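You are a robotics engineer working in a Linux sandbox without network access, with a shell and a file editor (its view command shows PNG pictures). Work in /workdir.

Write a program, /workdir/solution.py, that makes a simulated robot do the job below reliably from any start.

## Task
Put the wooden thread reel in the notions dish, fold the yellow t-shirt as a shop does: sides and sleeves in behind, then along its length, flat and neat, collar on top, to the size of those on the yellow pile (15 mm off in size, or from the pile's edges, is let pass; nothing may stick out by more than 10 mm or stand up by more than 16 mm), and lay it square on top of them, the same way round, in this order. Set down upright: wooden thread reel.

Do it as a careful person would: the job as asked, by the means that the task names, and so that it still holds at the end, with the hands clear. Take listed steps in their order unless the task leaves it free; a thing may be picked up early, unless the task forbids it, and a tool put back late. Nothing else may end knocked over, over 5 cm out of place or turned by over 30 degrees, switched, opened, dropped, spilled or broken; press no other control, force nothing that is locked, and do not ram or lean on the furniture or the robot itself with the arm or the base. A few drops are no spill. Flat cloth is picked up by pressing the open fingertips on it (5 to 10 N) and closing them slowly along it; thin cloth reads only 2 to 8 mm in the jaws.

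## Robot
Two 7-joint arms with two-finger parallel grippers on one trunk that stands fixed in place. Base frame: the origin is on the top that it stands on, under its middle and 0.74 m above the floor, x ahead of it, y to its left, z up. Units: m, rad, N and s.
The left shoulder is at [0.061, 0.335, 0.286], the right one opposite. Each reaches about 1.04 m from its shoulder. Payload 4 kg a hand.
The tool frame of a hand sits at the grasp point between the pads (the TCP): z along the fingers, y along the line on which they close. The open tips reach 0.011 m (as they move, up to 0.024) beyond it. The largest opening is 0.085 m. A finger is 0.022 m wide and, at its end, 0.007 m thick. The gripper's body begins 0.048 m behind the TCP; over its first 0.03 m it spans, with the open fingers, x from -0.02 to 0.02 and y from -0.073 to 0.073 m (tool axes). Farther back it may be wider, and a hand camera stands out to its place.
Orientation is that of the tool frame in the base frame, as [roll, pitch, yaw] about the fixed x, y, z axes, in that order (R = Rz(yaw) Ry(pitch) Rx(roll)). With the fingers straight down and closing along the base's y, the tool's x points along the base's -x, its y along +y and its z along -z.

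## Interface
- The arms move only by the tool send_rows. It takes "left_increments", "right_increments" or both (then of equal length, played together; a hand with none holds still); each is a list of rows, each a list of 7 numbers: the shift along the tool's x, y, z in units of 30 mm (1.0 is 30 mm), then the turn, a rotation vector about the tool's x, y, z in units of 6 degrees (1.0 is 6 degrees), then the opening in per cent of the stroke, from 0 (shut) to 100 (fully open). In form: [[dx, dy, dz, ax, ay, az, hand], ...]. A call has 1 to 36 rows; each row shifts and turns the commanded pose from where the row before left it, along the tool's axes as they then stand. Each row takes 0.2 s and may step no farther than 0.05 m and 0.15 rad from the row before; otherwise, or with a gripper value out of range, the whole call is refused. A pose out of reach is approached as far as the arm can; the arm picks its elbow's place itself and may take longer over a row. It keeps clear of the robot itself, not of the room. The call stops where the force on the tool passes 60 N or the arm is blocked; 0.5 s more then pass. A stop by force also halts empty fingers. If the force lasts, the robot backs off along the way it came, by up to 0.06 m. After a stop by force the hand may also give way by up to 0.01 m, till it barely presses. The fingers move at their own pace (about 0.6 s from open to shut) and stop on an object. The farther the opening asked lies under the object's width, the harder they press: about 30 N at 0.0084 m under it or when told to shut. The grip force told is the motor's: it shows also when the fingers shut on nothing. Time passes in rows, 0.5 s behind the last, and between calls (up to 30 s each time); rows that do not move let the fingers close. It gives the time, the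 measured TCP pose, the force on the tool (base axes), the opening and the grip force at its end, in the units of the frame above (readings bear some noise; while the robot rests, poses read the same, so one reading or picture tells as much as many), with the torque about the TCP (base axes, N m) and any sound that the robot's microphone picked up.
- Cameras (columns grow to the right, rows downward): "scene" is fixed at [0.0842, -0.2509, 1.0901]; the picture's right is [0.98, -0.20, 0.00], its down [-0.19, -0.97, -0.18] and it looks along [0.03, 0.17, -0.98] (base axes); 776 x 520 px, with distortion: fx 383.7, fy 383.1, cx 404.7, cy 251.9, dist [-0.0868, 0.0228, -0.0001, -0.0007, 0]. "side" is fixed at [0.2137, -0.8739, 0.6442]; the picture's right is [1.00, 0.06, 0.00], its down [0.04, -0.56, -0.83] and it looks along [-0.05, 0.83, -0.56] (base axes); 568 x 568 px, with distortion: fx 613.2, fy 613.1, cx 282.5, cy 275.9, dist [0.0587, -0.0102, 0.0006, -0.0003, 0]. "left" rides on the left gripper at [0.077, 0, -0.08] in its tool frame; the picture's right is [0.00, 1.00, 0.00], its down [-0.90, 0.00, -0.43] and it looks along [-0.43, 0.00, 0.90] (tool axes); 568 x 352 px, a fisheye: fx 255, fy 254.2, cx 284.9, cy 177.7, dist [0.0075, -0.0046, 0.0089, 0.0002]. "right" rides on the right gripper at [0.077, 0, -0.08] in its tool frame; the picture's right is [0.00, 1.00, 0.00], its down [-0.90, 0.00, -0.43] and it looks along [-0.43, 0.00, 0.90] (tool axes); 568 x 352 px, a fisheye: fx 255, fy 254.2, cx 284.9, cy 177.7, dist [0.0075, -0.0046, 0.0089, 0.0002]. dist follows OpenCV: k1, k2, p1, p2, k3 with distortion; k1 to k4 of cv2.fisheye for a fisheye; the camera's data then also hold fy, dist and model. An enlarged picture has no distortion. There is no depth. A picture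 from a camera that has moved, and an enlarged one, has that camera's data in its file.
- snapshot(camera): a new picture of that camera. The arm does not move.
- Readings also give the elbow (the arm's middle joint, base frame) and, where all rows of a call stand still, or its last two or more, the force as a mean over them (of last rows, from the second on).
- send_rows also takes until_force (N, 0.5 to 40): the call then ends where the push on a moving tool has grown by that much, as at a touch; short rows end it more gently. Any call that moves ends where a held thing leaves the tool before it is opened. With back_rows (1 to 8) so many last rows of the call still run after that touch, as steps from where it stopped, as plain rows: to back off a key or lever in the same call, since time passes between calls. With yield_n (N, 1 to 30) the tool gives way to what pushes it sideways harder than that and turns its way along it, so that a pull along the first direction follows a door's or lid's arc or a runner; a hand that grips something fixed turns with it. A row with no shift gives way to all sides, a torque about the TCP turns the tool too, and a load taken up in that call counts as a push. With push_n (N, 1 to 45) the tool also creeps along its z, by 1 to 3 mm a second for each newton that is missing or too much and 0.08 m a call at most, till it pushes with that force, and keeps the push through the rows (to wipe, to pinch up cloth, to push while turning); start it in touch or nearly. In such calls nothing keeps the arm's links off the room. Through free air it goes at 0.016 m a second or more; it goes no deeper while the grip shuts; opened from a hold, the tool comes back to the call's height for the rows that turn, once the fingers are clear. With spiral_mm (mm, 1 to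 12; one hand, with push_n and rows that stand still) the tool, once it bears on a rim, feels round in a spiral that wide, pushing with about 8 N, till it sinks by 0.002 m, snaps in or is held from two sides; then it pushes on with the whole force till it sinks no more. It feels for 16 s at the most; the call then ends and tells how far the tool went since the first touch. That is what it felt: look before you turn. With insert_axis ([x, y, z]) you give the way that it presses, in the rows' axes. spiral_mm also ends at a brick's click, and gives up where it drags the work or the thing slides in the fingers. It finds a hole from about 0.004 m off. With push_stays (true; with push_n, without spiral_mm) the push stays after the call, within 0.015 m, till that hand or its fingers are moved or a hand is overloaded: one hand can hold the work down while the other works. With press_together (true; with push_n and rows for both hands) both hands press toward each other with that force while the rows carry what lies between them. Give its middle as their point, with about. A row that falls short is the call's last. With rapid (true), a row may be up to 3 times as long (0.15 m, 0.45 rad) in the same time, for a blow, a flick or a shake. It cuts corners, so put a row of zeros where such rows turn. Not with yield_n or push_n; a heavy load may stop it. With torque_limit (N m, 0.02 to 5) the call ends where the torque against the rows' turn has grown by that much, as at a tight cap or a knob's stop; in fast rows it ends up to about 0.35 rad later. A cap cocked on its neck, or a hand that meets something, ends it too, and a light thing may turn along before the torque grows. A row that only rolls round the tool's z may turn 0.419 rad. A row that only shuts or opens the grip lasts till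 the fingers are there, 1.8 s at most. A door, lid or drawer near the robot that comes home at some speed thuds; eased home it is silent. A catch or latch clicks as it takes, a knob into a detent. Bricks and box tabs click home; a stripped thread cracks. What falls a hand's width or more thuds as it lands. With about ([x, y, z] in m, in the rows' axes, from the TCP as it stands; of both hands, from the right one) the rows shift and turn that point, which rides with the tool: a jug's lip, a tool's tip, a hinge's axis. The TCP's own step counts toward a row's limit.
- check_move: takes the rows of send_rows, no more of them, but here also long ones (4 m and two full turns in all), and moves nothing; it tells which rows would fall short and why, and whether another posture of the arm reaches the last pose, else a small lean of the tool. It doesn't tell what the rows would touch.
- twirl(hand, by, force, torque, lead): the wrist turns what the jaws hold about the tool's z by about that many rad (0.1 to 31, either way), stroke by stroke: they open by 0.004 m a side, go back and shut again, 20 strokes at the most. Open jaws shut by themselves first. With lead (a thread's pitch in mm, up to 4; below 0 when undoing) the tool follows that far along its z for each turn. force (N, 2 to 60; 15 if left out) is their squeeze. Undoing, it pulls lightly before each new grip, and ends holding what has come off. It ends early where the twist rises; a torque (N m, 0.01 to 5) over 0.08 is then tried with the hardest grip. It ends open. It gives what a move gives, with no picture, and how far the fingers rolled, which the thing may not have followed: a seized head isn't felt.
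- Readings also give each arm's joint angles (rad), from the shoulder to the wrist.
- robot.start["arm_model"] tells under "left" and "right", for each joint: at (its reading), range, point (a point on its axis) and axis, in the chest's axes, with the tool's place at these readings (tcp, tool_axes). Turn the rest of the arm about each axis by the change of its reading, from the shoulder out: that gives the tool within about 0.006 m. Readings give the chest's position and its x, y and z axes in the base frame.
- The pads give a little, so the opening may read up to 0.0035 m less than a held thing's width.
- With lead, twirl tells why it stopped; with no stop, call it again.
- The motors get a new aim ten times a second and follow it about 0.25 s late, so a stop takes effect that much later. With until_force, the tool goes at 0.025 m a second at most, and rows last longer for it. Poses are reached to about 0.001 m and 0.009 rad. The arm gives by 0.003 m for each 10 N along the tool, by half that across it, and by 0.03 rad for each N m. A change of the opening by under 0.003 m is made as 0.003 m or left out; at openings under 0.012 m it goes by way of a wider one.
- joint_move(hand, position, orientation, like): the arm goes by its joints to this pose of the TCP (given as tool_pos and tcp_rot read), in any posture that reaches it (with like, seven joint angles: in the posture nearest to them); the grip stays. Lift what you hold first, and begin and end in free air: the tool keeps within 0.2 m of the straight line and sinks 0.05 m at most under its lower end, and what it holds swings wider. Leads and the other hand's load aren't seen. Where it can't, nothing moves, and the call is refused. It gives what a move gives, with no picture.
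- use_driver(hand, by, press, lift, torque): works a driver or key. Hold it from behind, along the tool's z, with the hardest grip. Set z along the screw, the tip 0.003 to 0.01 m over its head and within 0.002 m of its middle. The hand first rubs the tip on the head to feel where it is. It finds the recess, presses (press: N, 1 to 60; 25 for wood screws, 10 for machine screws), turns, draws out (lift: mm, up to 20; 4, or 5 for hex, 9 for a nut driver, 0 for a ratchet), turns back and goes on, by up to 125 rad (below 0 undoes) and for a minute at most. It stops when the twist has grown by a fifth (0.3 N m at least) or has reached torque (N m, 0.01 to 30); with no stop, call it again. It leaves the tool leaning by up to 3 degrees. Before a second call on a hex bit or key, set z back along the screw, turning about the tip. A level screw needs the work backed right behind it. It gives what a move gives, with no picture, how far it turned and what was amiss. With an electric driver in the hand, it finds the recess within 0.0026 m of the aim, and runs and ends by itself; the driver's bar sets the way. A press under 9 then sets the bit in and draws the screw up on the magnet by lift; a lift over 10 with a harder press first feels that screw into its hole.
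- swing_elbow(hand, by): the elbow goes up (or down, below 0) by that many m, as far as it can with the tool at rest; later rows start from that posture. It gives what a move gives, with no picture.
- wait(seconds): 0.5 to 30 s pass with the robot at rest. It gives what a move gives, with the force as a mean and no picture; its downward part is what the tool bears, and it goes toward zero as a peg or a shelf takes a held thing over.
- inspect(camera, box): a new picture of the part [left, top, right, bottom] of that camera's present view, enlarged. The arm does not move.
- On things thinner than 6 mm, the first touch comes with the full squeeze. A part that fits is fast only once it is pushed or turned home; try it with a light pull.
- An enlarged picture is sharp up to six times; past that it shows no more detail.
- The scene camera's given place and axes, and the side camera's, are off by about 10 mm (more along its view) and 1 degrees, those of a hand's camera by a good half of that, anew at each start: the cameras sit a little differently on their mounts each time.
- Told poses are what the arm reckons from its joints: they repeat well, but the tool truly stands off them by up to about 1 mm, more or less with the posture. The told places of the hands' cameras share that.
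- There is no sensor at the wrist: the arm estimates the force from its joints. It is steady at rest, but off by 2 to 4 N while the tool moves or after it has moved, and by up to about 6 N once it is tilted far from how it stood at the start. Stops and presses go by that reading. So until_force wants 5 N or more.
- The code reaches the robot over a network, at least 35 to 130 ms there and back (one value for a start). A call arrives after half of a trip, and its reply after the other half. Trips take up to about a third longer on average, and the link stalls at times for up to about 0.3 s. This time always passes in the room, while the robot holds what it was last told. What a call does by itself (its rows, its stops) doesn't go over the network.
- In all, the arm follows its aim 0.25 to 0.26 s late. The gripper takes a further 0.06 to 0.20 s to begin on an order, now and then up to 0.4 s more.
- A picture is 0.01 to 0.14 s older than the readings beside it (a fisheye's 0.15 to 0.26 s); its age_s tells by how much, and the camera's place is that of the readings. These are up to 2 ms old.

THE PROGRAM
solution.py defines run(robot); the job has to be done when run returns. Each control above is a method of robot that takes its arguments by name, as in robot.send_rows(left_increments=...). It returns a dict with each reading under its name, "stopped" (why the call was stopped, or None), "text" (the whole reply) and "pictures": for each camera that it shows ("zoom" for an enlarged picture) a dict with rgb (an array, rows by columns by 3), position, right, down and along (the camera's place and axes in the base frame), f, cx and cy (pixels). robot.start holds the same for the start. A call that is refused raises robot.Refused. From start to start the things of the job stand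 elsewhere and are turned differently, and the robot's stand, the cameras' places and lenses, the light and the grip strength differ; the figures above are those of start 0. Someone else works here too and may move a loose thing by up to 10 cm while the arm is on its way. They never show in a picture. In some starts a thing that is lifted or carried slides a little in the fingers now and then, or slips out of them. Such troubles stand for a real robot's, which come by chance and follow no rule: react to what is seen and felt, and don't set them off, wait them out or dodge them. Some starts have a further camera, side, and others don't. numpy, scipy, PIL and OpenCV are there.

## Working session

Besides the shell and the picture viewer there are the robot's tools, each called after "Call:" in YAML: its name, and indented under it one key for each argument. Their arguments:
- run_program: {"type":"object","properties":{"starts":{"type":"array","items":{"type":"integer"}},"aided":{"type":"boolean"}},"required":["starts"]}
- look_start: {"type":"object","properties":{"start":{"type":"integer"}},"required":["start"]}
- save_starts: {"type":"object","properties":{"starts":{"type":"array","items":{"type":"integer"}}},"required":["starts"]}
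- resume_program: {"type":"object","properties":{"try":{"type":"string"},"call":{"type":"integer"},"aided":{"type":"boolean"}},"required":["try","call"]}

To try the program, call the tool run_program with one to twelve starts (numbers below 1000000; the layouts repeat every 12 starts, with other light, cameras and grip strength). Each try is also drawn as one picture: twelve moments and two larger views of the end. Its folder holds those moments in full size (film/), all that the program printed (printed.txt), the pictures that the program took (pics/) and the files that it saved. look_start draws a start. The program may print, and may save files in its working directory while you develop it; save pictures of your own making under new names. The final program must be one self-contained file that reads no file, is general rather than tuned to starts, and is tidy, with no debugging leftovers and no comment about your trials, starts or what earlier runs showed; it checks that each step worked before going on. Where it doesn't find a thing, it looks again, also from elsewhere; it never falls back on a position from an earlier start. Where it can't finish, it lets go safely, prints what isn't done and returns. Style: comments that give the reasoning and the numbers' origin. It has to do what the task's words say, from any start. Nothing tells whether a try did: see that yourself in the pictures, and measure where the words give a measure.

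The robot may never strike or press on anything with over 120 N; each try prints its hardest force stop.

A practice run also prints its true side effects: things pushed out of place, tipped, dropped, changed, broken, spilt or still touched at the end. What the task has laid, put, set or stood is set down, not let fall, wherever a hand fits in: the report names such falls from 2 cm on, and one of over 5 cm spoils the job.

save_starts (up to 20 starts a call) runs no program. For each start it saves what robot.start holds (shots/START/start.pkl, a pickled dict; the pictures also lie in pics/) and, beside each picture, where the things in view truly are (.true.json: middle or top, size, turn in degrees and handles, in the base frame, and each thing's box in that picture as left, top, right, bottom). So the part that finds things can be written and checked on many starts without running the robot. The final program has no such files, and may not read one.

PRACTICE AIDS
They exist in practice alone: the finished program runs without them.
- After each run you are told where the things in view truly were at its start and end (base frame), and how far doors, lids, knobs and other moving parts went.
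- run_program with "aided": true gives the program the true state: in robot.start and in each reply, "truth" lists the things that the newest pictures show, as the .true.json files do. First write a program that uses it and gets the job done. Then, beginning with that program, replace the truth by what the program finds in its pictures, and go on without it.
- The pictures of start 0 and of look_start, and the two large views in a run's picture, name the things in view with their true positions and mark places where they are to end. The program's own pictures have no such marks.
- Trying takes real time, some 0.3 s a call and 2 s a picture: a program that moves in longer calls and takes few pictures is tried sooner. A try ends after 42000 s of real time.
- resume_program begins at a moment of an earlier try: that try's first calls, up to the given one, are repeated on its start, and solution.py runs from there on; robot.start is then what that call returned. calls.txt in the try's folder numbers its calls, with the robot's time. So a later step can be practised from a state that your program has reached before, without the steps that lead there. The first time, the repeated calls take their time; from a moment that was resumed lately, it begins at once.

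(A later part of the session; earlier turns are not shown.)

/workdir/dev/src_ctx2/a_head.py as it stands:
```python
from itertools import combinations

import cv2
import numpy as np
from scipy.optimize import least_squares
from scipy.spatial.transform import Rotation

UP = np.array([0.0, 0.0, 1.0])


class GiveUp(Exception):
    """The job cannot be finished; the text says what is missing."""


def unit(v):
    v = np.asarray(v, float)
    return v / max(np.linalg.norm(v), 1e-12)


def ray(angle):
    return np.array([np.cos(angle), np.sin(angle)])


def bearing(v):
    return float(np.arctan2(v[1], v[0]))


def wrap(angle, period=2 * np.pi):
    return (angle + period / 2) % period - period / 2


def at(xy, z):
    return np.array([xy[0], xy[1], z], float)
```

```bash
cd /workdir; ls; wc -l src/*.py; cat dev/build.sh; cat dev/e29.py; cat dev/mk.py
```

```text
__pycache__
dev
pics
runs
shots
solution.py
src
start0
   44 src/a_head.py
  204 src/b_motion.py
  171 src/c_vision.py
  109 src/d_shirt.py
  161 src/e_scene.py
  111 src/f_reel.py
  665 src/g_fold.py
   82 src/h_job.py
   48 src/z_log.py
 1595 total
#!/bin/bash
# build.sh experiment.py : library parts + log + experiment -> solution.py
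cd /workdir; cat src/[a-y]_*.py src/z_log.py "$@" > solution.py; python3 -m py_compile solution.py && echo built
def run(robot):
    Job(robot).run()
    LOG.w('STEP END'); print(''.join(s[0] for s in LOG.steps))
# mk.py RUN 'python lines' : experiment that restores seats and pile from RUN's log, -> solution.py
import sys,re,ast,subprocess
txt=open(f'/workdir/runs/{sys.argv[1]}/log.txt').read(); i=txt.rindex('\npile [')+1
m=re.match(r'pile \[([^\]]*)\] ([-\d.]+)',txt[i:]); seats=[ast.literal_eval(x) for x in re.findall(r'array\((\[[^\]]*\])',txt[i:])[:2]]
body='\n'.join('    '+l for l in sys.argv[2].split('\n'))
open('/workdir/dev/ex.py','w').write(f'''
def run(robot):
    J=Job(robot); T=J.tailor; A=J.arms; L,R=A.left,A.right; LOG.until=1e9
    J.eyes.seats={{L:np.array({seats[0]}),R:np.array({seats[1]})}}
    T.pile=Pile({[float(v) for v in m[1].split()]},ray(np.radians({m[2]}+90)))
    LOG.w('pile',T.pile.middle,np.degrees(bearing(T.pile.up))-90,J.eyes.seats.values())
{body}
    LOG.w('STEP END')
''')
subprocess.run(['/workdir/dev/build.sh','dev/ex.py'])
```

```bash
cd /workdir; cat src/a_head.py src/b_motion.py
```

```text
import re
from itertools import combinations, product

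import cv2
import numpy as np
from scipy.optimize import least_squares
from scipy.spatial.transform import Rotation

UP = np.array([0.0, 0.0, 1.0])
X_AXIS, Y_AXIS = np.eye(2)
UPRIGHT = (0.0, 0.0)


class GiveUp(Exception):
    """The job cannot be finished; the text says what is missing."""


class Mishap(Exception):
    """A step went wrong in a way that a new look and another attempt can mend."""


def unit(v):
    v = np.asarray(v, float)
    return v / max(np.linalg.norm(v), 1e-12)


def ray(angle):
    return np.array([np.cos(angle), np.sin(angle)])


def bearing(v):
    return float(np.arctan2(v[1], v[0]))


def left_of(v):
    return np.array([-v[1], v[0]])


def wrap(angle, period=2 * np.pi):
    return (angle + period / 2) % period - period / 2


def at(xy, z):
    return np.array([xy[0], xy[1], z], float)


# --------------------------------------------------------------------------------------------
# Moving the arms
# --------------------------------------------------------------------------------------------

ROW_TIME, ROW_SHIFT, ROW_TURN, CALL_ROWS = 0.2, 0.045, 0.14, 36   # just inside send_rows' limits
STROKE = 0.085
TIPS = 0.0235       # the shut fingertips stand this far beyond the TCP; aims are for that point


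def tip_reach(gap):
    """How far the fingertips stand beyond the TCP: they swing on 57 mm links, which gives the
    stated 11 mm when open and 24 mm when shut."""
    swing = gap / 2 / 0.0572 - 0.09
    return 0.011 + 0.0572 * (np.sqrt(1 - swing ** 2) - 0.758)


class Aim:
    """Where a hand is to go; what is left out stays as it is.

    heading: the side of the tool on which its camera sits (the jaws close across that way).
    lean: how the fingertips lean out of the vertical, a level vector as long as the angle."""

    def __init__(self, pos=None, heading=None, gap=None, lean=None):
        self.pos, self.heading, self.gap, self.lean = pos, heading, gap, lean

    def after(self, old):
        return Aim(*[o if n is None else np.array(n, float) for n, o in (
            (self.pos, old.pos), (self.heading, old.heading), (self.gap, old.gap), (self.lean, old.lean))])

    def toward(self, new, f):
        return Aim(*[o + (n - o) * f for n, o in (
            (new.pos, self.pos), (new.heading, self.heading), (new.gap, self.gap), (new.lean, self.lean))])


class Hand:
    """One arm, kept with its elbow up in the upright plane through shoulder and wrist."""

    def __init__(self, name, start):
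        self.name, self.side = name, 1 if name == "left" else -1
        self.shoulder = np.array([0.06, 0.335 * self.side, 0.286])
        self.upper, self.fore, self.wrist = 0.421, 0.314, 0.309 + TIPS
        self.least_q2 = 0.08 if name == "left" else -0.45     # a wall stands close behind the left elbow
        self.aim = None                 # the last Aim in full
        self.pos = self.rot = None      # the pose that the next row starts from

    def fold(self, pos, along):
        """Joints 2, 4 and 6 and the wrist's bearing, for tool axes `along` (n x 3)."""
        w = pos - self.wrist * along - self.shoulder
        out, span = np.hypot(w[:, 0], w[:, 1]), np.linalg.norm(w, axis=1)
        a, b = self.upper, self.fore
        d = np.clip(span, a - b + 1e-3, a + b - 1e-3)
        q4 = np.pi - np.arccos((a * a + b * b - d * d) / (2 * a * b))
        q2 = np.arctan2(out, w[:, 2]) - np.arccos((a * a + d * d - b * b) / (2 * a * d))
        az = np.arctan2(w[:, 1], w[:, 0])
        s = np.sin(q2 + q4)
        forearm = np.stack([s * np.cos(az), s * np.sin(az), np.cos(q2 + q4)], 1)
        q6 = np.arccos(np.clip((forearm * along).sum(1), -1, 1))
        return q2, q4, q6, az, span

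    def strain(self, pos, leans):
        """How far (m) each lean leaves the arm outside its range: the elbow (2.53 rad at most) needs
        the wrist 0.26 m off, the arm ends at 0.735 m, and the wrist bends by 2.04 rad at most."""
        angle = np.linalg.norm(leans, axis=1)
        along = np.column_stack([leans * np.sinc(angle / np.pi)[:, None], -np.cos(angle)])
        q2, _, q6, _, span = self.fold(pos, along)
        return np.maximum.reduce([0.26 - span, span - 0.715, (q6 - 1.92) * 0.3, (self.least_q2 - q2) * 0.3, 0 * span])

    def rotation(self, aim):
        """The tool's axes for an aim, leaning toward or from the shoulder no more than it has to."""
        extra = np.radians(np.arange(-50.0, 80.0, 0.25))
        leans = aim.lean + extra[:, None] * unit((aim.pos - self.shoulder)[:2])
        lx, ly = leans[np.argmin(self.strain(aim.pos, leans) * 1e3 + np.abs(extra))]
        c, s = ray(aim.heading)
        return Rotation.from_rotvec([ly, -lx, 0]).as_matrix() @ np.array([[c, s, 0], [s, -c, 0], [0, 0, -1]])

    def level_grip(self, pos, heading):
        """An aim whose jaws close level, so that both fingertips bear: it may lean only along its
        heading, which therefore swerves where the reach asks for it."""
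        angles = np.radians(np.arange(-40.0, 40.5, 1.0))
        best = None
        for swerve in np.radians(np.arange(-90, 90, 5)):
            leans = angles[:, None] * ray(heading + swerve)
            # The camera stands out by 0.1 m, and has to keep off the other arm's foot.
            room = np.linalg.norm(pos[:2] + 0.085 * ray(heading + swerve) - self.shoulder[:2] * (1, -1))
            cost = (self.strain(pos, leans) + max(0.115 - room, 0)) * 1e3 + np.abs(angles) + 2 * abs(swerve)
            if best is None or cost.min() < best[0]:
                best = cost.min(), Aim(pos, heading + swerve, None, leans[cost.argmin()])
        return best[1]

    def posture(self, aim):
        rot = self.rotation(aim)
        q2, q4, q6, az, _ = (float(v[0]) for v in self.fold(aim.pos, rot[None, :, 2]))
        return [-self.side * az, q2, 0.0, q4, 0.0, q6, -self.side * float(wrap(aim.heading - az))]

    def heading_for(self, pos, closing):
        """Of the two headings that close the jaws along this bearing, the one farther from the
        last joint's stop (which lies where the camera faces the arm's own base)."""
        az = bearing(pos[:2] - self.shoulder[:2])
        return az + wrap(closing + np.pi / 2 - az, np.pi)


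class Arms:
    def __init__(self, robot):
        self.robot, self.reply = robot, robot.start
        self.left, self.right = Hand("left", robot.start), Hand("right", robot.start)
        for hand in (self.left, self.right):
            hand.pos, hand.rot = self.measured(hand)
            hand.aim = Aim(hand.pos, bearing(hand.rot[:, 0]), self.gap(hand), np.zeros(2))

    def measured(self, hand):
        """Where the fingertips are, and the tool's axes."""
        rot = Rotation.from_euler("xyz", self.reply[hand.name + "_tcp_rot"]).as_matrix()
        return np.array(self.reply[hand.name + "_tool_pos"], float) + TIPS * rot[:, 2], rot

    def gap(self, hand):
        return float(np.clip(self.reply[hand.name + "_finger_gap"], 0, STROKE))

    def force(self, hand):
        return np.array(self.reply[hand.name + "_force"], float)

    def jump(self, hand, aim):
        """Go to an aim by the joints, into the standard posture. True if the arm went."""
        aim = aim.after(hand.aim)
        rot = hand.rotation(aim)
        try:
            self.reply = self.robot.joint_move(
                hand=hand.name, position=[float(v) for v in aim.pos - TIPS * rot[:, 2]], like=hand.posture(aim),
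                orientation=[float(v) for v in Rotation.from_matrix(rot).as_euler("xyz")])
        except self.robot.Refused:
            LOG.w('REFUSED jump')  #DEV
            return False
        hand.pos, hand.rot = self.measured(hand)
        hand.aim = Aim(hand.pos, aim.heading, None, aim.lean).after(hand.aim)
        LOG.reply(self, 'jump', [hand])  #DEV
        return True

    def settle(self, hand):
        """The elbow wanders in the course of many rows; bring it back before it gets in the way."""
        if np.abs(np.subtract(self.reply[hand.name + "_joint angles"], hand.posture(hand.aim))).max() > 0.35:
            self.jump(hand, Aim())

    def in_reach(self, call):
        """Rows that the arms cannot follow may throw them into another posture, so ask first."""
        text = self.robot.check_move(**call)["text"]
        if 'short' in text: LOG.w('CHECK', text[:400])  #DEV
        return all(float(m) < 0.012 and float(rad) < 0.15 for m, rad in re.findall(r"short by ([\d.]+) m and ([\d.]+) rad", text))

    def go(self, *legs, checked=False, **options):
        """Play legs one after another. A leg is a dict of hands and their aims, with "speed"
        (m/s) or "time" (s) if it is to be slower than the rows allow. True if all hands arrived."""
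        hands = [h for h in (self.left, self.right) if any(h in leg for leg in legs)]
        aims = {h: h.aim for h in hands}
        poses = {h: (h.pos, h.rot) for h in hands}
        rows = {h: [] for h in hands}
        for leg in legs:
            ends = {h: leg.get(h, Aim()).after(aims[h]) for h in hands}
            longest = max(np.linalg.norm(ends[h].pos - aims[h].pos) for h in hands)
            step = min(ROW_SHIFT, leg.get("speed", 1.0) * ROW_TIME)
            count = max(1, int(np.ceil(longest / step - 1e-6)), round(leg.get("time", 0) / ROW_TIME))
            for i in range(1, count + 1):
                mids = {h: aims[h].toward(ends[h], i / count) for h in hands}
                turns = {h: Rotation.from_matrix(poses[h][1].T @ h.rotation(mids[h])).as_rotvec() for h in hands}
                shifts = {h: mids[h].pos - poses[h][0] for h in hands}
                parts = int(np.ceil(max(max(np.linalg.norm(turns[h]) / ROW_TURN,
                                            np.linalg.norm(shifts[h]) / (ROW_SHIFT + 0.001), 1) for h in hands)))
                for h in hands:
                    pos, rot = poses[h]
                    for _ in range(parts):
                        turned = rot @ Rotation.from_rotvec(turns[h] / parts).as_matrix()
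                        shift = shifts[h] / parts - TIPS * (turned[:, 2] - rot[:, 2])
                        rows[h].append([float(v) for v in (*(rot.T @ shift / 0.03),
                                                           *(turns[h] / parts / np.radians(6)),
                                                           np.clip(mids[h].gap / STROKE * 100, 0, 100))])
                        rot = turned
                    poses[h] = mids[h].pos, rot
            aims = ends
        total = len(rows[hands[0]])
        calls = [{h.name + "_increments": rows[h][i:i + CALL_ROWS] for h in hands} for i in range(0, total, CALL_ROWS)]
        if checked and not self.in_reach(calls[0]):
            return False
        for call in calls:
            self.reply = self.robot.send_rows(**call, **options)
            if self.reply["stopped"]:
                break
        arrived = not self.reply["stopped"]
        for h in hands:
            h.aim, (h.pos, h.rot) = aims[h], poses[h]
            pos, rot = self.measured(h)
            # Pressed on something, the tool stands off its order by 0.3 mm for each newton.
            push = self.force(h) @ rot[:, 2]
            order = pos - rot[:, 2] * push * 0.0003 if push < -4 else pos
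            off = np.linalg.norm(order - h.pos)
            arrived &= off < 0.012
            if off > 0.002 or Rotation.from_matrix(rot.T @ h.rot).magnitude() > 0.02 or "until_force" in options:
                h.pos, h.rot = order, rot
                h.aim = Aim(order).after(h.aim)
        LOG.reply(self, f'go {total} rows {options} arrived={arrived}', hands)  #DEV
        return arrived

    def must(self, *legs, **options):
        if not self.go(*legs, **options):
            raise Mishap(self.reply["stopped"] or "a hand does not get to its place")
```

```bash
cd /workdir; sed -n 1,340p src/g_fold.py
```

```text
# --------------------------------------------------------------------------------------------
# Handling the shirt
# --------------------------------------------------------------------------------------------

FRONT = 0.415           # the table's front edge; the right half of the table is free up to there
NEAR_LINE = 0.125       # cloth is drawn up to here: the right arm's foot reaches to x = 0.106
# The first crease runs this far from the shirt's middle, at the shoulder and at the hem, and the
# second leaves the strip this wide, at the armpit and at the hem. Both lie under the pile's
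# measure, most of all at the hem, since the flaps give a little when the folded shirt is carried.
CREASE_TOP, CREASE_HEM = 0.085, 0.079
WIDTH_ARMPIT, WIDTH_HEM = 0.169, 0.153
HEM_BEYOND = 0.009      # the hem is laid this far beyond the collar: the pinch at the fold draws it back
SPLAY = 0.2             # two hands side by side lean apart by this much each (rad)
JAW, BITE = 0.038, 0.022    # a pinch that takes in 30 mm of an edge or more leaves it curled
FOLD_BITE = 0.031       # at the fold the pinch has to reach the flaps inside, or the sleeves swing down
TABLE_END = -0.64       # a trail ends here, 0.03 m short of the table's right end
LETTING_GO = -0.55      # a bundle is let go no nearer to that end, or it may roll off
LEFT_WAITS = Aim((0.42, 0.20, 0.26), 0.0, STROKE, UPRIGHT)
LEFT_ASIDE = Aim((0.42, 0.38, 0.28), 0.0, STROKE, UPRIGHT)       # leaves the room over the pile free
RIGHT_LOOKS = Aim((0.30, -0.31, 0.34), 0.0, STROKE, UPRIGHT)
ROUNDS = 60
FIRM = 0.0018           # jaws that read less hold one flat layer, which slides out under a pull


class View:
    """The loose shirt as a hand's camera sees it on the table."""

    def __init__(self, picture, pile, z=0.005, res=0.002, below=0.26):
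        self.plan = plan = Plan(picture, (-0.10, -0.70), (0.52, below), z, res)
        tint = yellowness(picture.rgb)
        level = cloth_level(plan)
        mask = (tint > level).astype(np.uint8)
        cv2.fillConvexPoly(mask, cv2.convexHull(np.round(picture.project(pile.box(0.012))).astype(np.int32)), 0)
        mask = largest(cv2.morphologyEx((plan.warp(mask * 255) > 127).astype(np.uint8), cv2.MORPH_OPEN, disc(1)))
        # The white print on the chest belongs to the shirt, also where it lies at an edge.
        white = (plan.warp(tint) < 0.3 * level) & (plan.rgb.min(2) > 110) & (plan.x < FRONT)
        white &= cv2.morphologyEx(mask.astype(np.uint8), cv2.MORPH_CLOSE, disc(int(0.045 / res))) > 0
        white = largest(white)
        self.print_area = white.sum() * res ** 2
        if self.print_area > 2e-4:
            mask |= cv2.morphologyEx((mask | white).astype(np.uint8), cv2.MORPH_CLOSE, disc(int(0.008 / res))) > 0
        self.mask = filled(mask)
        self.cloth = plan.points(self.mask)
        rim = self.mask & (cv2.erode(self.mask.astype(np.uint8), disc(1)) == 0)
        self.outline = plan.points(rim & (plan.x < FRONT))[::3]
        self.area = self.mask.sum() * res ** 2

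    def overlap(self, outside):
        """How well a shape matches the cloth on the table (common area over joint area)."""
        points = np.column_stack([self.plan.x[::3, ::3].ravel(), self.plan.y[::3, ::3].ravel()])
        on_table = points[:, 0] < FRONT
        shape, seen = (outside(points) < 0) & on_table, self.mask[::3, ::3].ravel() & on_table
        return (shape & seen).sum() / max((shape | seen).sum(), 1)

    def miss(self, points):
        """How far these points lie from the cloth's outline, at the most."""
        return np.linalg.norm(self.outline - np.reshape(points, (-1, 1, 2)), axis=-1).min(1).max()

    def edge(self, point, out, width=0.006):
        """Where the cloth ends on the line through a point."""
        line = self.cloth[np.abs((self.cloth - point) @ left_of(out)) < width]
        if not len(line):
            raise Mishap("no cloth lies where an edge was expected")
        return point + out * ((line - point) @ out).max()

    def tip(self, way, near=None):
        """The cloth's farthest point along a way (near a place, if given), and how it points."""
        cloth = self.cloth if near is None else self.cloth[np.linalg.norm(self.cloth - near, axis=1) < 0.04]
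        cloth = cloth[cloth[:, 0] < FRONT]
        if not len(cloth):
            raise Mishap("no cloth lies where a corner was expected")
        return self.pointing(cloth[(cloth @ way).argmax()])

    def pointing(self, end):
        return end, unit(end - self.cloth[np.linalg.norm(self.cloth - end, axis=1) < 0.045].mean(0))


class Outline:
    """The frame of a folded shirt: its middle line, found half way between its sides."""

    def __init__(self, view, up, turn=True):
        if view.area < 0.003:
            raise Mishap("the shirt is not where it was folded")
        self.view, self.up, self.middle = view, up, view.cloth.mean(0)
        for _ in range(3):
            self.across = -left_of(self.up)
            self.bottom, self.top = np.percentile((view.cloth - self.middle) @ self.up, (0.1, 99.9))
            if turn:
                heights = np.linspace(self.bottom + 0.04, self.top - 0.025, 12)
                middles = np.array([self.side(1, h) + self.side(-1, h) for h in heights]) / 2
                self.middle, self.up = middles.mean(0), unit(np.polyfit(heights, middles, 1)[0])
        self.across = -left_of(self.up)
        self.bottom, self.top = np.percentile((view.cloth - self.middle) @ self.up, (0.1, 99.9))

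    def own(self, points):
        return (points - self.middle) @ np.array([self.across, self.up]).T

    def side(self, sign, height):
        return self.view.edge(self.middle + height * self.up, sign * self.across)

    def width(self, height):
        return float((self.side(1, height) - self.side(-1, height)) @ self.across)

    def check(self, lengths, widths):
        """It has to lie face down and along the table, at the size that it should have by now."""
        found = [self.width(h) for h in np.linspace(self.bottom + 0.045, self.top - 0.025, 10)]
        LOG.w('size', round(self.top - self.bottom, 3), np.round(found, 3), self.view.print_area, round(np.degrees(bearing(self.up))))  #DEV
        if not (lengths[0] < self.top - self.bottom < lengths[1] and widths[0] < min(found) and max(found) < widths[1]
                and self.view.print_area < 2e-4 and self.up[1] > 0.9):
            raise Mishap("a fold has not come out to size")


class Stack:
    """The shirt as it lies on the pile, from pictures of several sides, in the pile's frame."""

    def __init__(self, pictures, pile):
        low, high, res = pile.middle - 0.19, pile.middle + 0.19, 0.0015
        plans = [Plan(picture, low, high, Pile.TOP + 0.01, res) for picture in pictures]
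        own = pile.own(np.dstack([plans[0].x, plans[0].y]))
        masks = [[plan.warp(m.astype(np.uint8) * 255) > 127 for m in garments(plan.picture)] for plan in plans]
        # What is cloth in all pictures at the level of the shirt's edges gives its outline.
        cloth = own[largest(np.all([yellow for yellow, _ in masks], 0))]
        half = np.array([Pile.WIDTH, Pile.LENGTH]) / 2
        self.overhang = np.concatenate([np.percentile(s * cloth, 99.9, 0) - half for s in (1, -1)]) if len(cloth) else np.ones(4)
        # Seen from straight over an edge, cloth that hangs down there shows how far it truly sticks out.
        cameras, outlines = pile.own(np.array([p.place[:2] for p in pictures])), [own[largest(yellow)] for yellow, _ in masks]
        self.beyond = np.array([np.percentile(s * outlines[np.abs(s * cameras[:, i] - 0.1).argmin()][:, i], 99.9) - half[i]
                                for s in (1, -1) for i in (0, 1)]) if len(cloth) else np.ones(4)
        white = own[largest(np.all([white for _, white in masks], 0) & (np.abs(own) < half).all(-1))]
        self.print = white.mean(0) if len(white) * res ** 2 > 5e-4 else None
        heights, sure = relief(pictures, low, high, np.arange(0.03, 0.105, 0.003), res)
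        sure &= (np.abs(own) < half - 0.008).all(-1) & ~np.any([white for _, white in masks], 0)
        self.places, self.heights = own[sure], heights[sure]
        self.median, self.top = np.percentile(self.heights, (50, 99.7)) if sure.any() else (0.0, 1.0)

    def peaks(self, level):
        """Up to four spots that stand over a level, drawn in so that both fingertips land on the shirt."""
        spots, left = [], self.heights > level
        while left.sum() > 30 and len(spots) < 4:
            peak = self.places[left][self.heights[left].argmax()]
            spots.append(np.clip(peak, (-0.06, -0.078), (0.06, 0.078)))
            left &= np.linalg.norm(self.places - peak, axis=1) > 0.035
        return spots

    def neat(self):
        return (self.print is not None and (np.abs(self.print - (-0.013, -0.046)) < (0.022, 0.015)).all()
                and self.beyond.max() < 0.013 and (self.overhang[:2] + self.overhang[2:]).max() < 0.013
                and Pile.TOP + 0.008 < self.median and self.top < Pile.TOP + 0.035)


class Tailor:
    """Spreads the shirt, folds it and lays it on the pile."""

    def __init__(self, arms, eyes, pile):
        self.arms, self.eyes, self.pile = arms, eyes, pile
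        self.left, self.right = arms.left, arms.right
        self.held = []      # the places where the cloth was last held
        self.rounds = 0

    # ---- small steps

    def holds(self, hand):
        """Empty jaws read 0, one layer of cloth reads about 1 mm."""
        return hand.aim.gap == 0 and self.arms.gap(hand) > 0.0005

    def carry(self, *legs, **options):
        self.arms.must(*legs, **options)
        if not all(self.holds(h) for h in (self.left, self.right) if h in legs[-1]):
            raise Mishap("the cloth is no longer in the fingers")

    def grip(self, hand, point, out, heading=None):
        """A level pinch about a point, with the jaws closing along `out`."""
        if heading is None:
            heading = hand.heading_for(at(point, 0), bearing(out))
        return hand.level_grip(at(point, 0), heading)

    def pinch(self, aims, inward, gap=JAW, floor=0.0, firm=FIRM):
        """Press the open fingertips on the cloth and close them slowly. The arm gives 0.3 mm for
        each newton, so an order 1.5 mm under the surface presses with 5 to 10 N. A hand that gets
        no firm hold tries again a little farther inward."""
        def low(aim, above, opening, aside=0.0):
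            along, across = (abs(aim.lean @ ray(aim.heading + turn)) for turn in (0, np.pi / 2))
            corner = 0.011 * np.sin(along) + (opening / 2 + 0.007) * np.sin(across)    # fingers are 22 x 7 mm
            return at(aim.pos[:2] + aside * ray(aim.heading),
                      floor + above + (tip_reach(opening) - TIPS) * np.cos(np.linalg.norm(aim.lean)) + corner)

        self.held = [a.pos[:2] for a in aims.values()]
        approach = [{h: Aim(low(a, 0.075, gap), a.heading, gap, a.lean) for h, a in aims.items()}]
        for _ in range(3):
            self.arms.must(*approach, {h: Aim(low(a, 0.025, gap)) for h, a in aims.items()},
                           {**{h: Aim(low(a, -0.0015, gap)) for h, a in aims.items()}, "speed": 0.05}, checked=True)
            # The rows sway by a millimetre, since a row that only shuts the grip lasts up to 1.8 s.
            self.arms.must(*[{h: Aim(low(a, -0.0015, gap * f, aside), gap=gap * f) for h, a in aims.items()}
                             for f, aside in ((0.8, 0.0013), (0.6, 0), (0.4, -0.0013), (0.2, 0), (0, 0.0013), (0, 0))])
            self.tighten(list(aims))
            aims = {h: Aim(a.pos + at(inward[h] * 0.005, 0), a.heading, None, a.lean) for h, a in aims.items() if self.arms.gap(h) < firm}
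            if not aims:
                return
            LOG.w('REPINCH', [self.arms.gap(h) for h in aims])  #DEV
            approach = [{**{h: Aim(h.aim.pos + 0.003 * UP, gap=gap) for h in aims}, "time": 0.6}]
        raise Mishap("the fingers get no firm hold of the cloth")

    def tighten(self, hands):
        """Thick cloth gives way after the first touch and leaves the grip slack, and under 7 N it
        slides out. An order just under the cloth's width, and a new one to shut, take that up."""
        for order in (0.0034, 0.0034, 0.001):
            slack = [h for h in hands if self.arms.reply[h.name + "_grasp_force"] < 10 and self.arms.gap(h) > 0.004]
            if slack:
                was = [(self.arms.gap(h), self.arms.reply[h.name + "_grasp_force"]) for h in slack]  #DEV
                self.arms.must(*[{h: Aim(h.aim.pos + at(aside * ray(h.aim.heading), 0), gap=gap) for h in slack}
                                 for gap, aside in ((order, 0.0013), (order, 0), (0, -0.0013), (0, 0))])
                LOG.w('TIGHT', order, was, [(self.arms.gap(h), self.arms.reply[h.name + "_grasp_force"]) for h in slack])  #DEV

    def release(self, ways, sweep, opening=0.026):
        """Open a little and slide off along the cloth's way, which strokes the pinched edge flat."""
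        self.held = [h.aim.pos[:2] for h in ways]
        self.arms.must({**{h: Aim(h.aim.pos + at(w * 0.004, 0), gap=opening) for h, w in ways.items()}, "time": 0.6},
                       {**{h: Aim(h.aim.pos + at(w * sweep, 0)) for h, w in ways.items()}, "speed": 0.08},
                       {h: Aim(h.aim.pos + at(w * sweep, 0.06)) for h, w in ways.items()})

    def look(self, z=0.005, res=0.002):
        """Both hands go clear, and the right one looks down on the working place."""
        self.arms.go({h: Aim(at(h.aim.pos, max(0.12, h.aim.pos[2]))) for h in (self.left, self.right)},
                     {self.left: LEFT_WAITS, self.right: RIGHT_LOOKS})
        self.arms.settle(self.left)
        self.arms.settle(self.right)
        view = View(self.eyes.take(self.right), self.pile, z, res)
        LOG.view(view)  #DEV
        return view

    def clear_of_pile(self, low_x, high_x):
        """The y up to which the table is free between two x."""
        rim = self.pile.rim(0.008)
        return rim[(rim[:, 0] > low_x) & (rim[:, 0] < high_x), 1].min(initial=0.03)

    # ---- spreading

    def outermost(self, view):
        """The tip that lies farthest from where the cloth was last held. Offsets along x count half
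        as much again, which finds a corner of a blunt end: held by its middle line, the shirt
        would close like a book."""
        cloth = view.cloth[(view.cloth[:, 0] < FRONT - 0.005) & (np.linalg.norm(view.cloth - self.right.shoulder[:2], axis=1) > 0.14)]
        if not len(cloth):
            raise Mishap("no cloth lies within reach")
        held = self.held or [cloth.mean(0)]
        along, off = unit(held[-1] - held[0]), cloth - held[0]
        off -= np.clip(off @ along, 0, (held[-1] - held[0]) @ along)[:, None] * along
        return view.pointing(cloth[np.linalg.norm(off * (1.5, 1), axis=1).argmax()])

    def hem_corner(self, view, lie):
        """A corner of the hem that shows as a tip of the outline, or None."""
        for side in sorted((1, -1), key=lambda s: view.miss(lie.place([(0.137 * s, -0.39)]))):
            corner, out = lie.pointer((0.137 * side, -0.39), (0.7 * side, -0.7))
            if view.miss(corner) < 0.05 and corner[0] < FRONT:
                end, out = view.tip(out, view.outline[np.linalg.norm(view.outline - corner, axis=1).argmin()])
                if ((view.cloth - end) @ out).max() < 0.01:
                    return end, out
        return None

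    def pinch_tips(self, view, tips):
        aims = {h: self.grip(h, end - 0.016 * out, left_of(out)) for h, (end, out) in tips.items()}
        LOG.mark(view, aims, LOG.lie)  #DEV
        self.pinch(aims, {h: -out for h, (_, out) in tips.items()}, 0.045)

    def trail(self, start=-0.05, end=TABLE_END):
        """Let the shirt hang from the right hand and draw it out along the table, faster than the
        hand sinks. Its lowest point ends farthest from the hand: a corner of the hem or a sleeve."""
        right, way = self.right, np.sign(end - start)
        self.carry({right: Aim(at(right.aim.pos, max(right.aim.pos[2], 0.12)))},
                   {right: Aim((0.31, start + 0.11 * way, 0.42), 0.0, None, UPRIGHT)}, {right: Aim((0.31, start, 0.52))},
                   {right: Aim(), "time": 0.4})
        self.carry({right: Aim((0.31, start + 0.17 * way, 0.42))}, {right: Aim((0.31, end, 0.06))})
        self.held = [right.aim.pos[:2]]

    def let_go(self, hand):
        self.held = [hand.aim.pos[:2]]
        self.arms.go({hand: Aim(hand.aim.pos - 0.04 * UP)}, {hand: Aim(gap=0.04), "time": 0.4},
                     {hand: Aim(hand.aim.pos + 0.03 * UP, gap=0.06), "time": 0.4})

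    def lay_from_tip(self, view, tip):
        """Trail the shirt from a tip, take the far end with the left hand, and lay it across."""
        left = self.left
        self.pinch_tips(view, {self.right: tip})
        self.trail()
        LOG.step('across')  #DEV
        self.arms.must({left: Aim((0.31, -0.14, 0.28), 0.0, STROKE, UPRIGHT)})
        view = View(self.eyes.take(left), self.pile)
        LOG.view(view)  #DEV
        self.pinch_tips(view, {left: self.outermost(view)})
        self.lay_across()

    def lay_from_hem(self, view, tip):
        """Trail the shirt the other way, so that this tip, taken for a corner of the hem, passes to
        the left hand. The far end is then the opposite shoulder or sleeve."""
        right = self.right
        self.pinch_tips(view, {right: tip})
        self.trail(TABLE_END + 0.03, min(self.clear_of_pile(0.22, FRONT) - 0.05, -0.08))
        self.let_go(right)
        LOG.step('across')  #DEV
        view = self.look()
        self.pinch_tips(view, {self.left: view.tip(Y_AXIS), right: self.outermost(view)})
        self.lay_across()

    def lay_across(self):
        """Held by two opposite corners, the shirt hangs in two flat halves, and is laid so, folded
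        along its diagonal. A light pull measures the span and draws out tangles."""
        left, right = self.left, self.right
        span = np.linalg.norm((left.aim.pos - right.aim.pos)[:2])

        def both(x, z, span, skew=0.0):
            return {left: Aim((x + skew, -0.13, z), -np.pi / 2, None, UPRIGHT),
                    right: Aim((x - skew, -0.13 - span, z), -np.pi / 2, None, UPRIGHT)}

        self.carry(both(0.40, 0.25, span - 0.02), both(0.47, 0.28, span - 0.02))
        self.arms.go(both(0.47, 0.28, 0.50), until_force=5)
        span = np.linalg.norm(left.aim.pos - right.aim.pos) - 0.02
        LOG.w('span', span)  #DEV
        x = np.interp(span, (0.26, 0.34), (0.185, 0.135))        # a short span ends before the right arm's foot
        self.carry(both(0.47, 0.12, span), {**both(x, 0.03, span, 0.03), "speed": 0.2}, checked=True)
        self.release({left: -X_AXIS, right: -X_AXIS}, 0.012, 0.035)

    def lay_by_hem(self, view, lie):
        """Laid by both sleeves, the shirt lies flat with its hem outward. Hung by that hem it falls
        quite open; it is then turned, and laid along the table from the collar on."""
        left, right = self.left, self.right
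        side = np.sign(lie.across[1])
        tips = {h: view.tip(unit(s * lie.across - lie.up), lie.spread((0.137 * s, -0.39))) for h, s in ((left, side), (right, -side))}
        # These headings leave the wrists room for the turn.
        headings = {left: bearing(tips[left][1]), right: min(bearing(-tips[right][1]), 1.85)}
        aims = {h: self.grip(h, end - 0.016 * out, None, headings[h]) for h, (end, out) in tips.items()}
        LOG.mark(view, aims, lie)  #DEV
        self.pinch(aims, {h: -out for h, (_, out) in tips.items()}, 0.042)
        line = (left.aim.pos - right.aim.pos)[:2]
        span, headings = np.linalg.norm(line) - 0.015, {h: h.aim.heading - bearing(line) for h in aims}

        def both(near, z, turn, lean):      # the lean keeps the right hand off its own arm's foot
            return {left: Aim(at(near + span * ray(turn), z), headings[left] + turn, None, UPRIGHT),
                    right: Aim(at(near, z), headings[right] + turn, None, (-lean, 0))}
```

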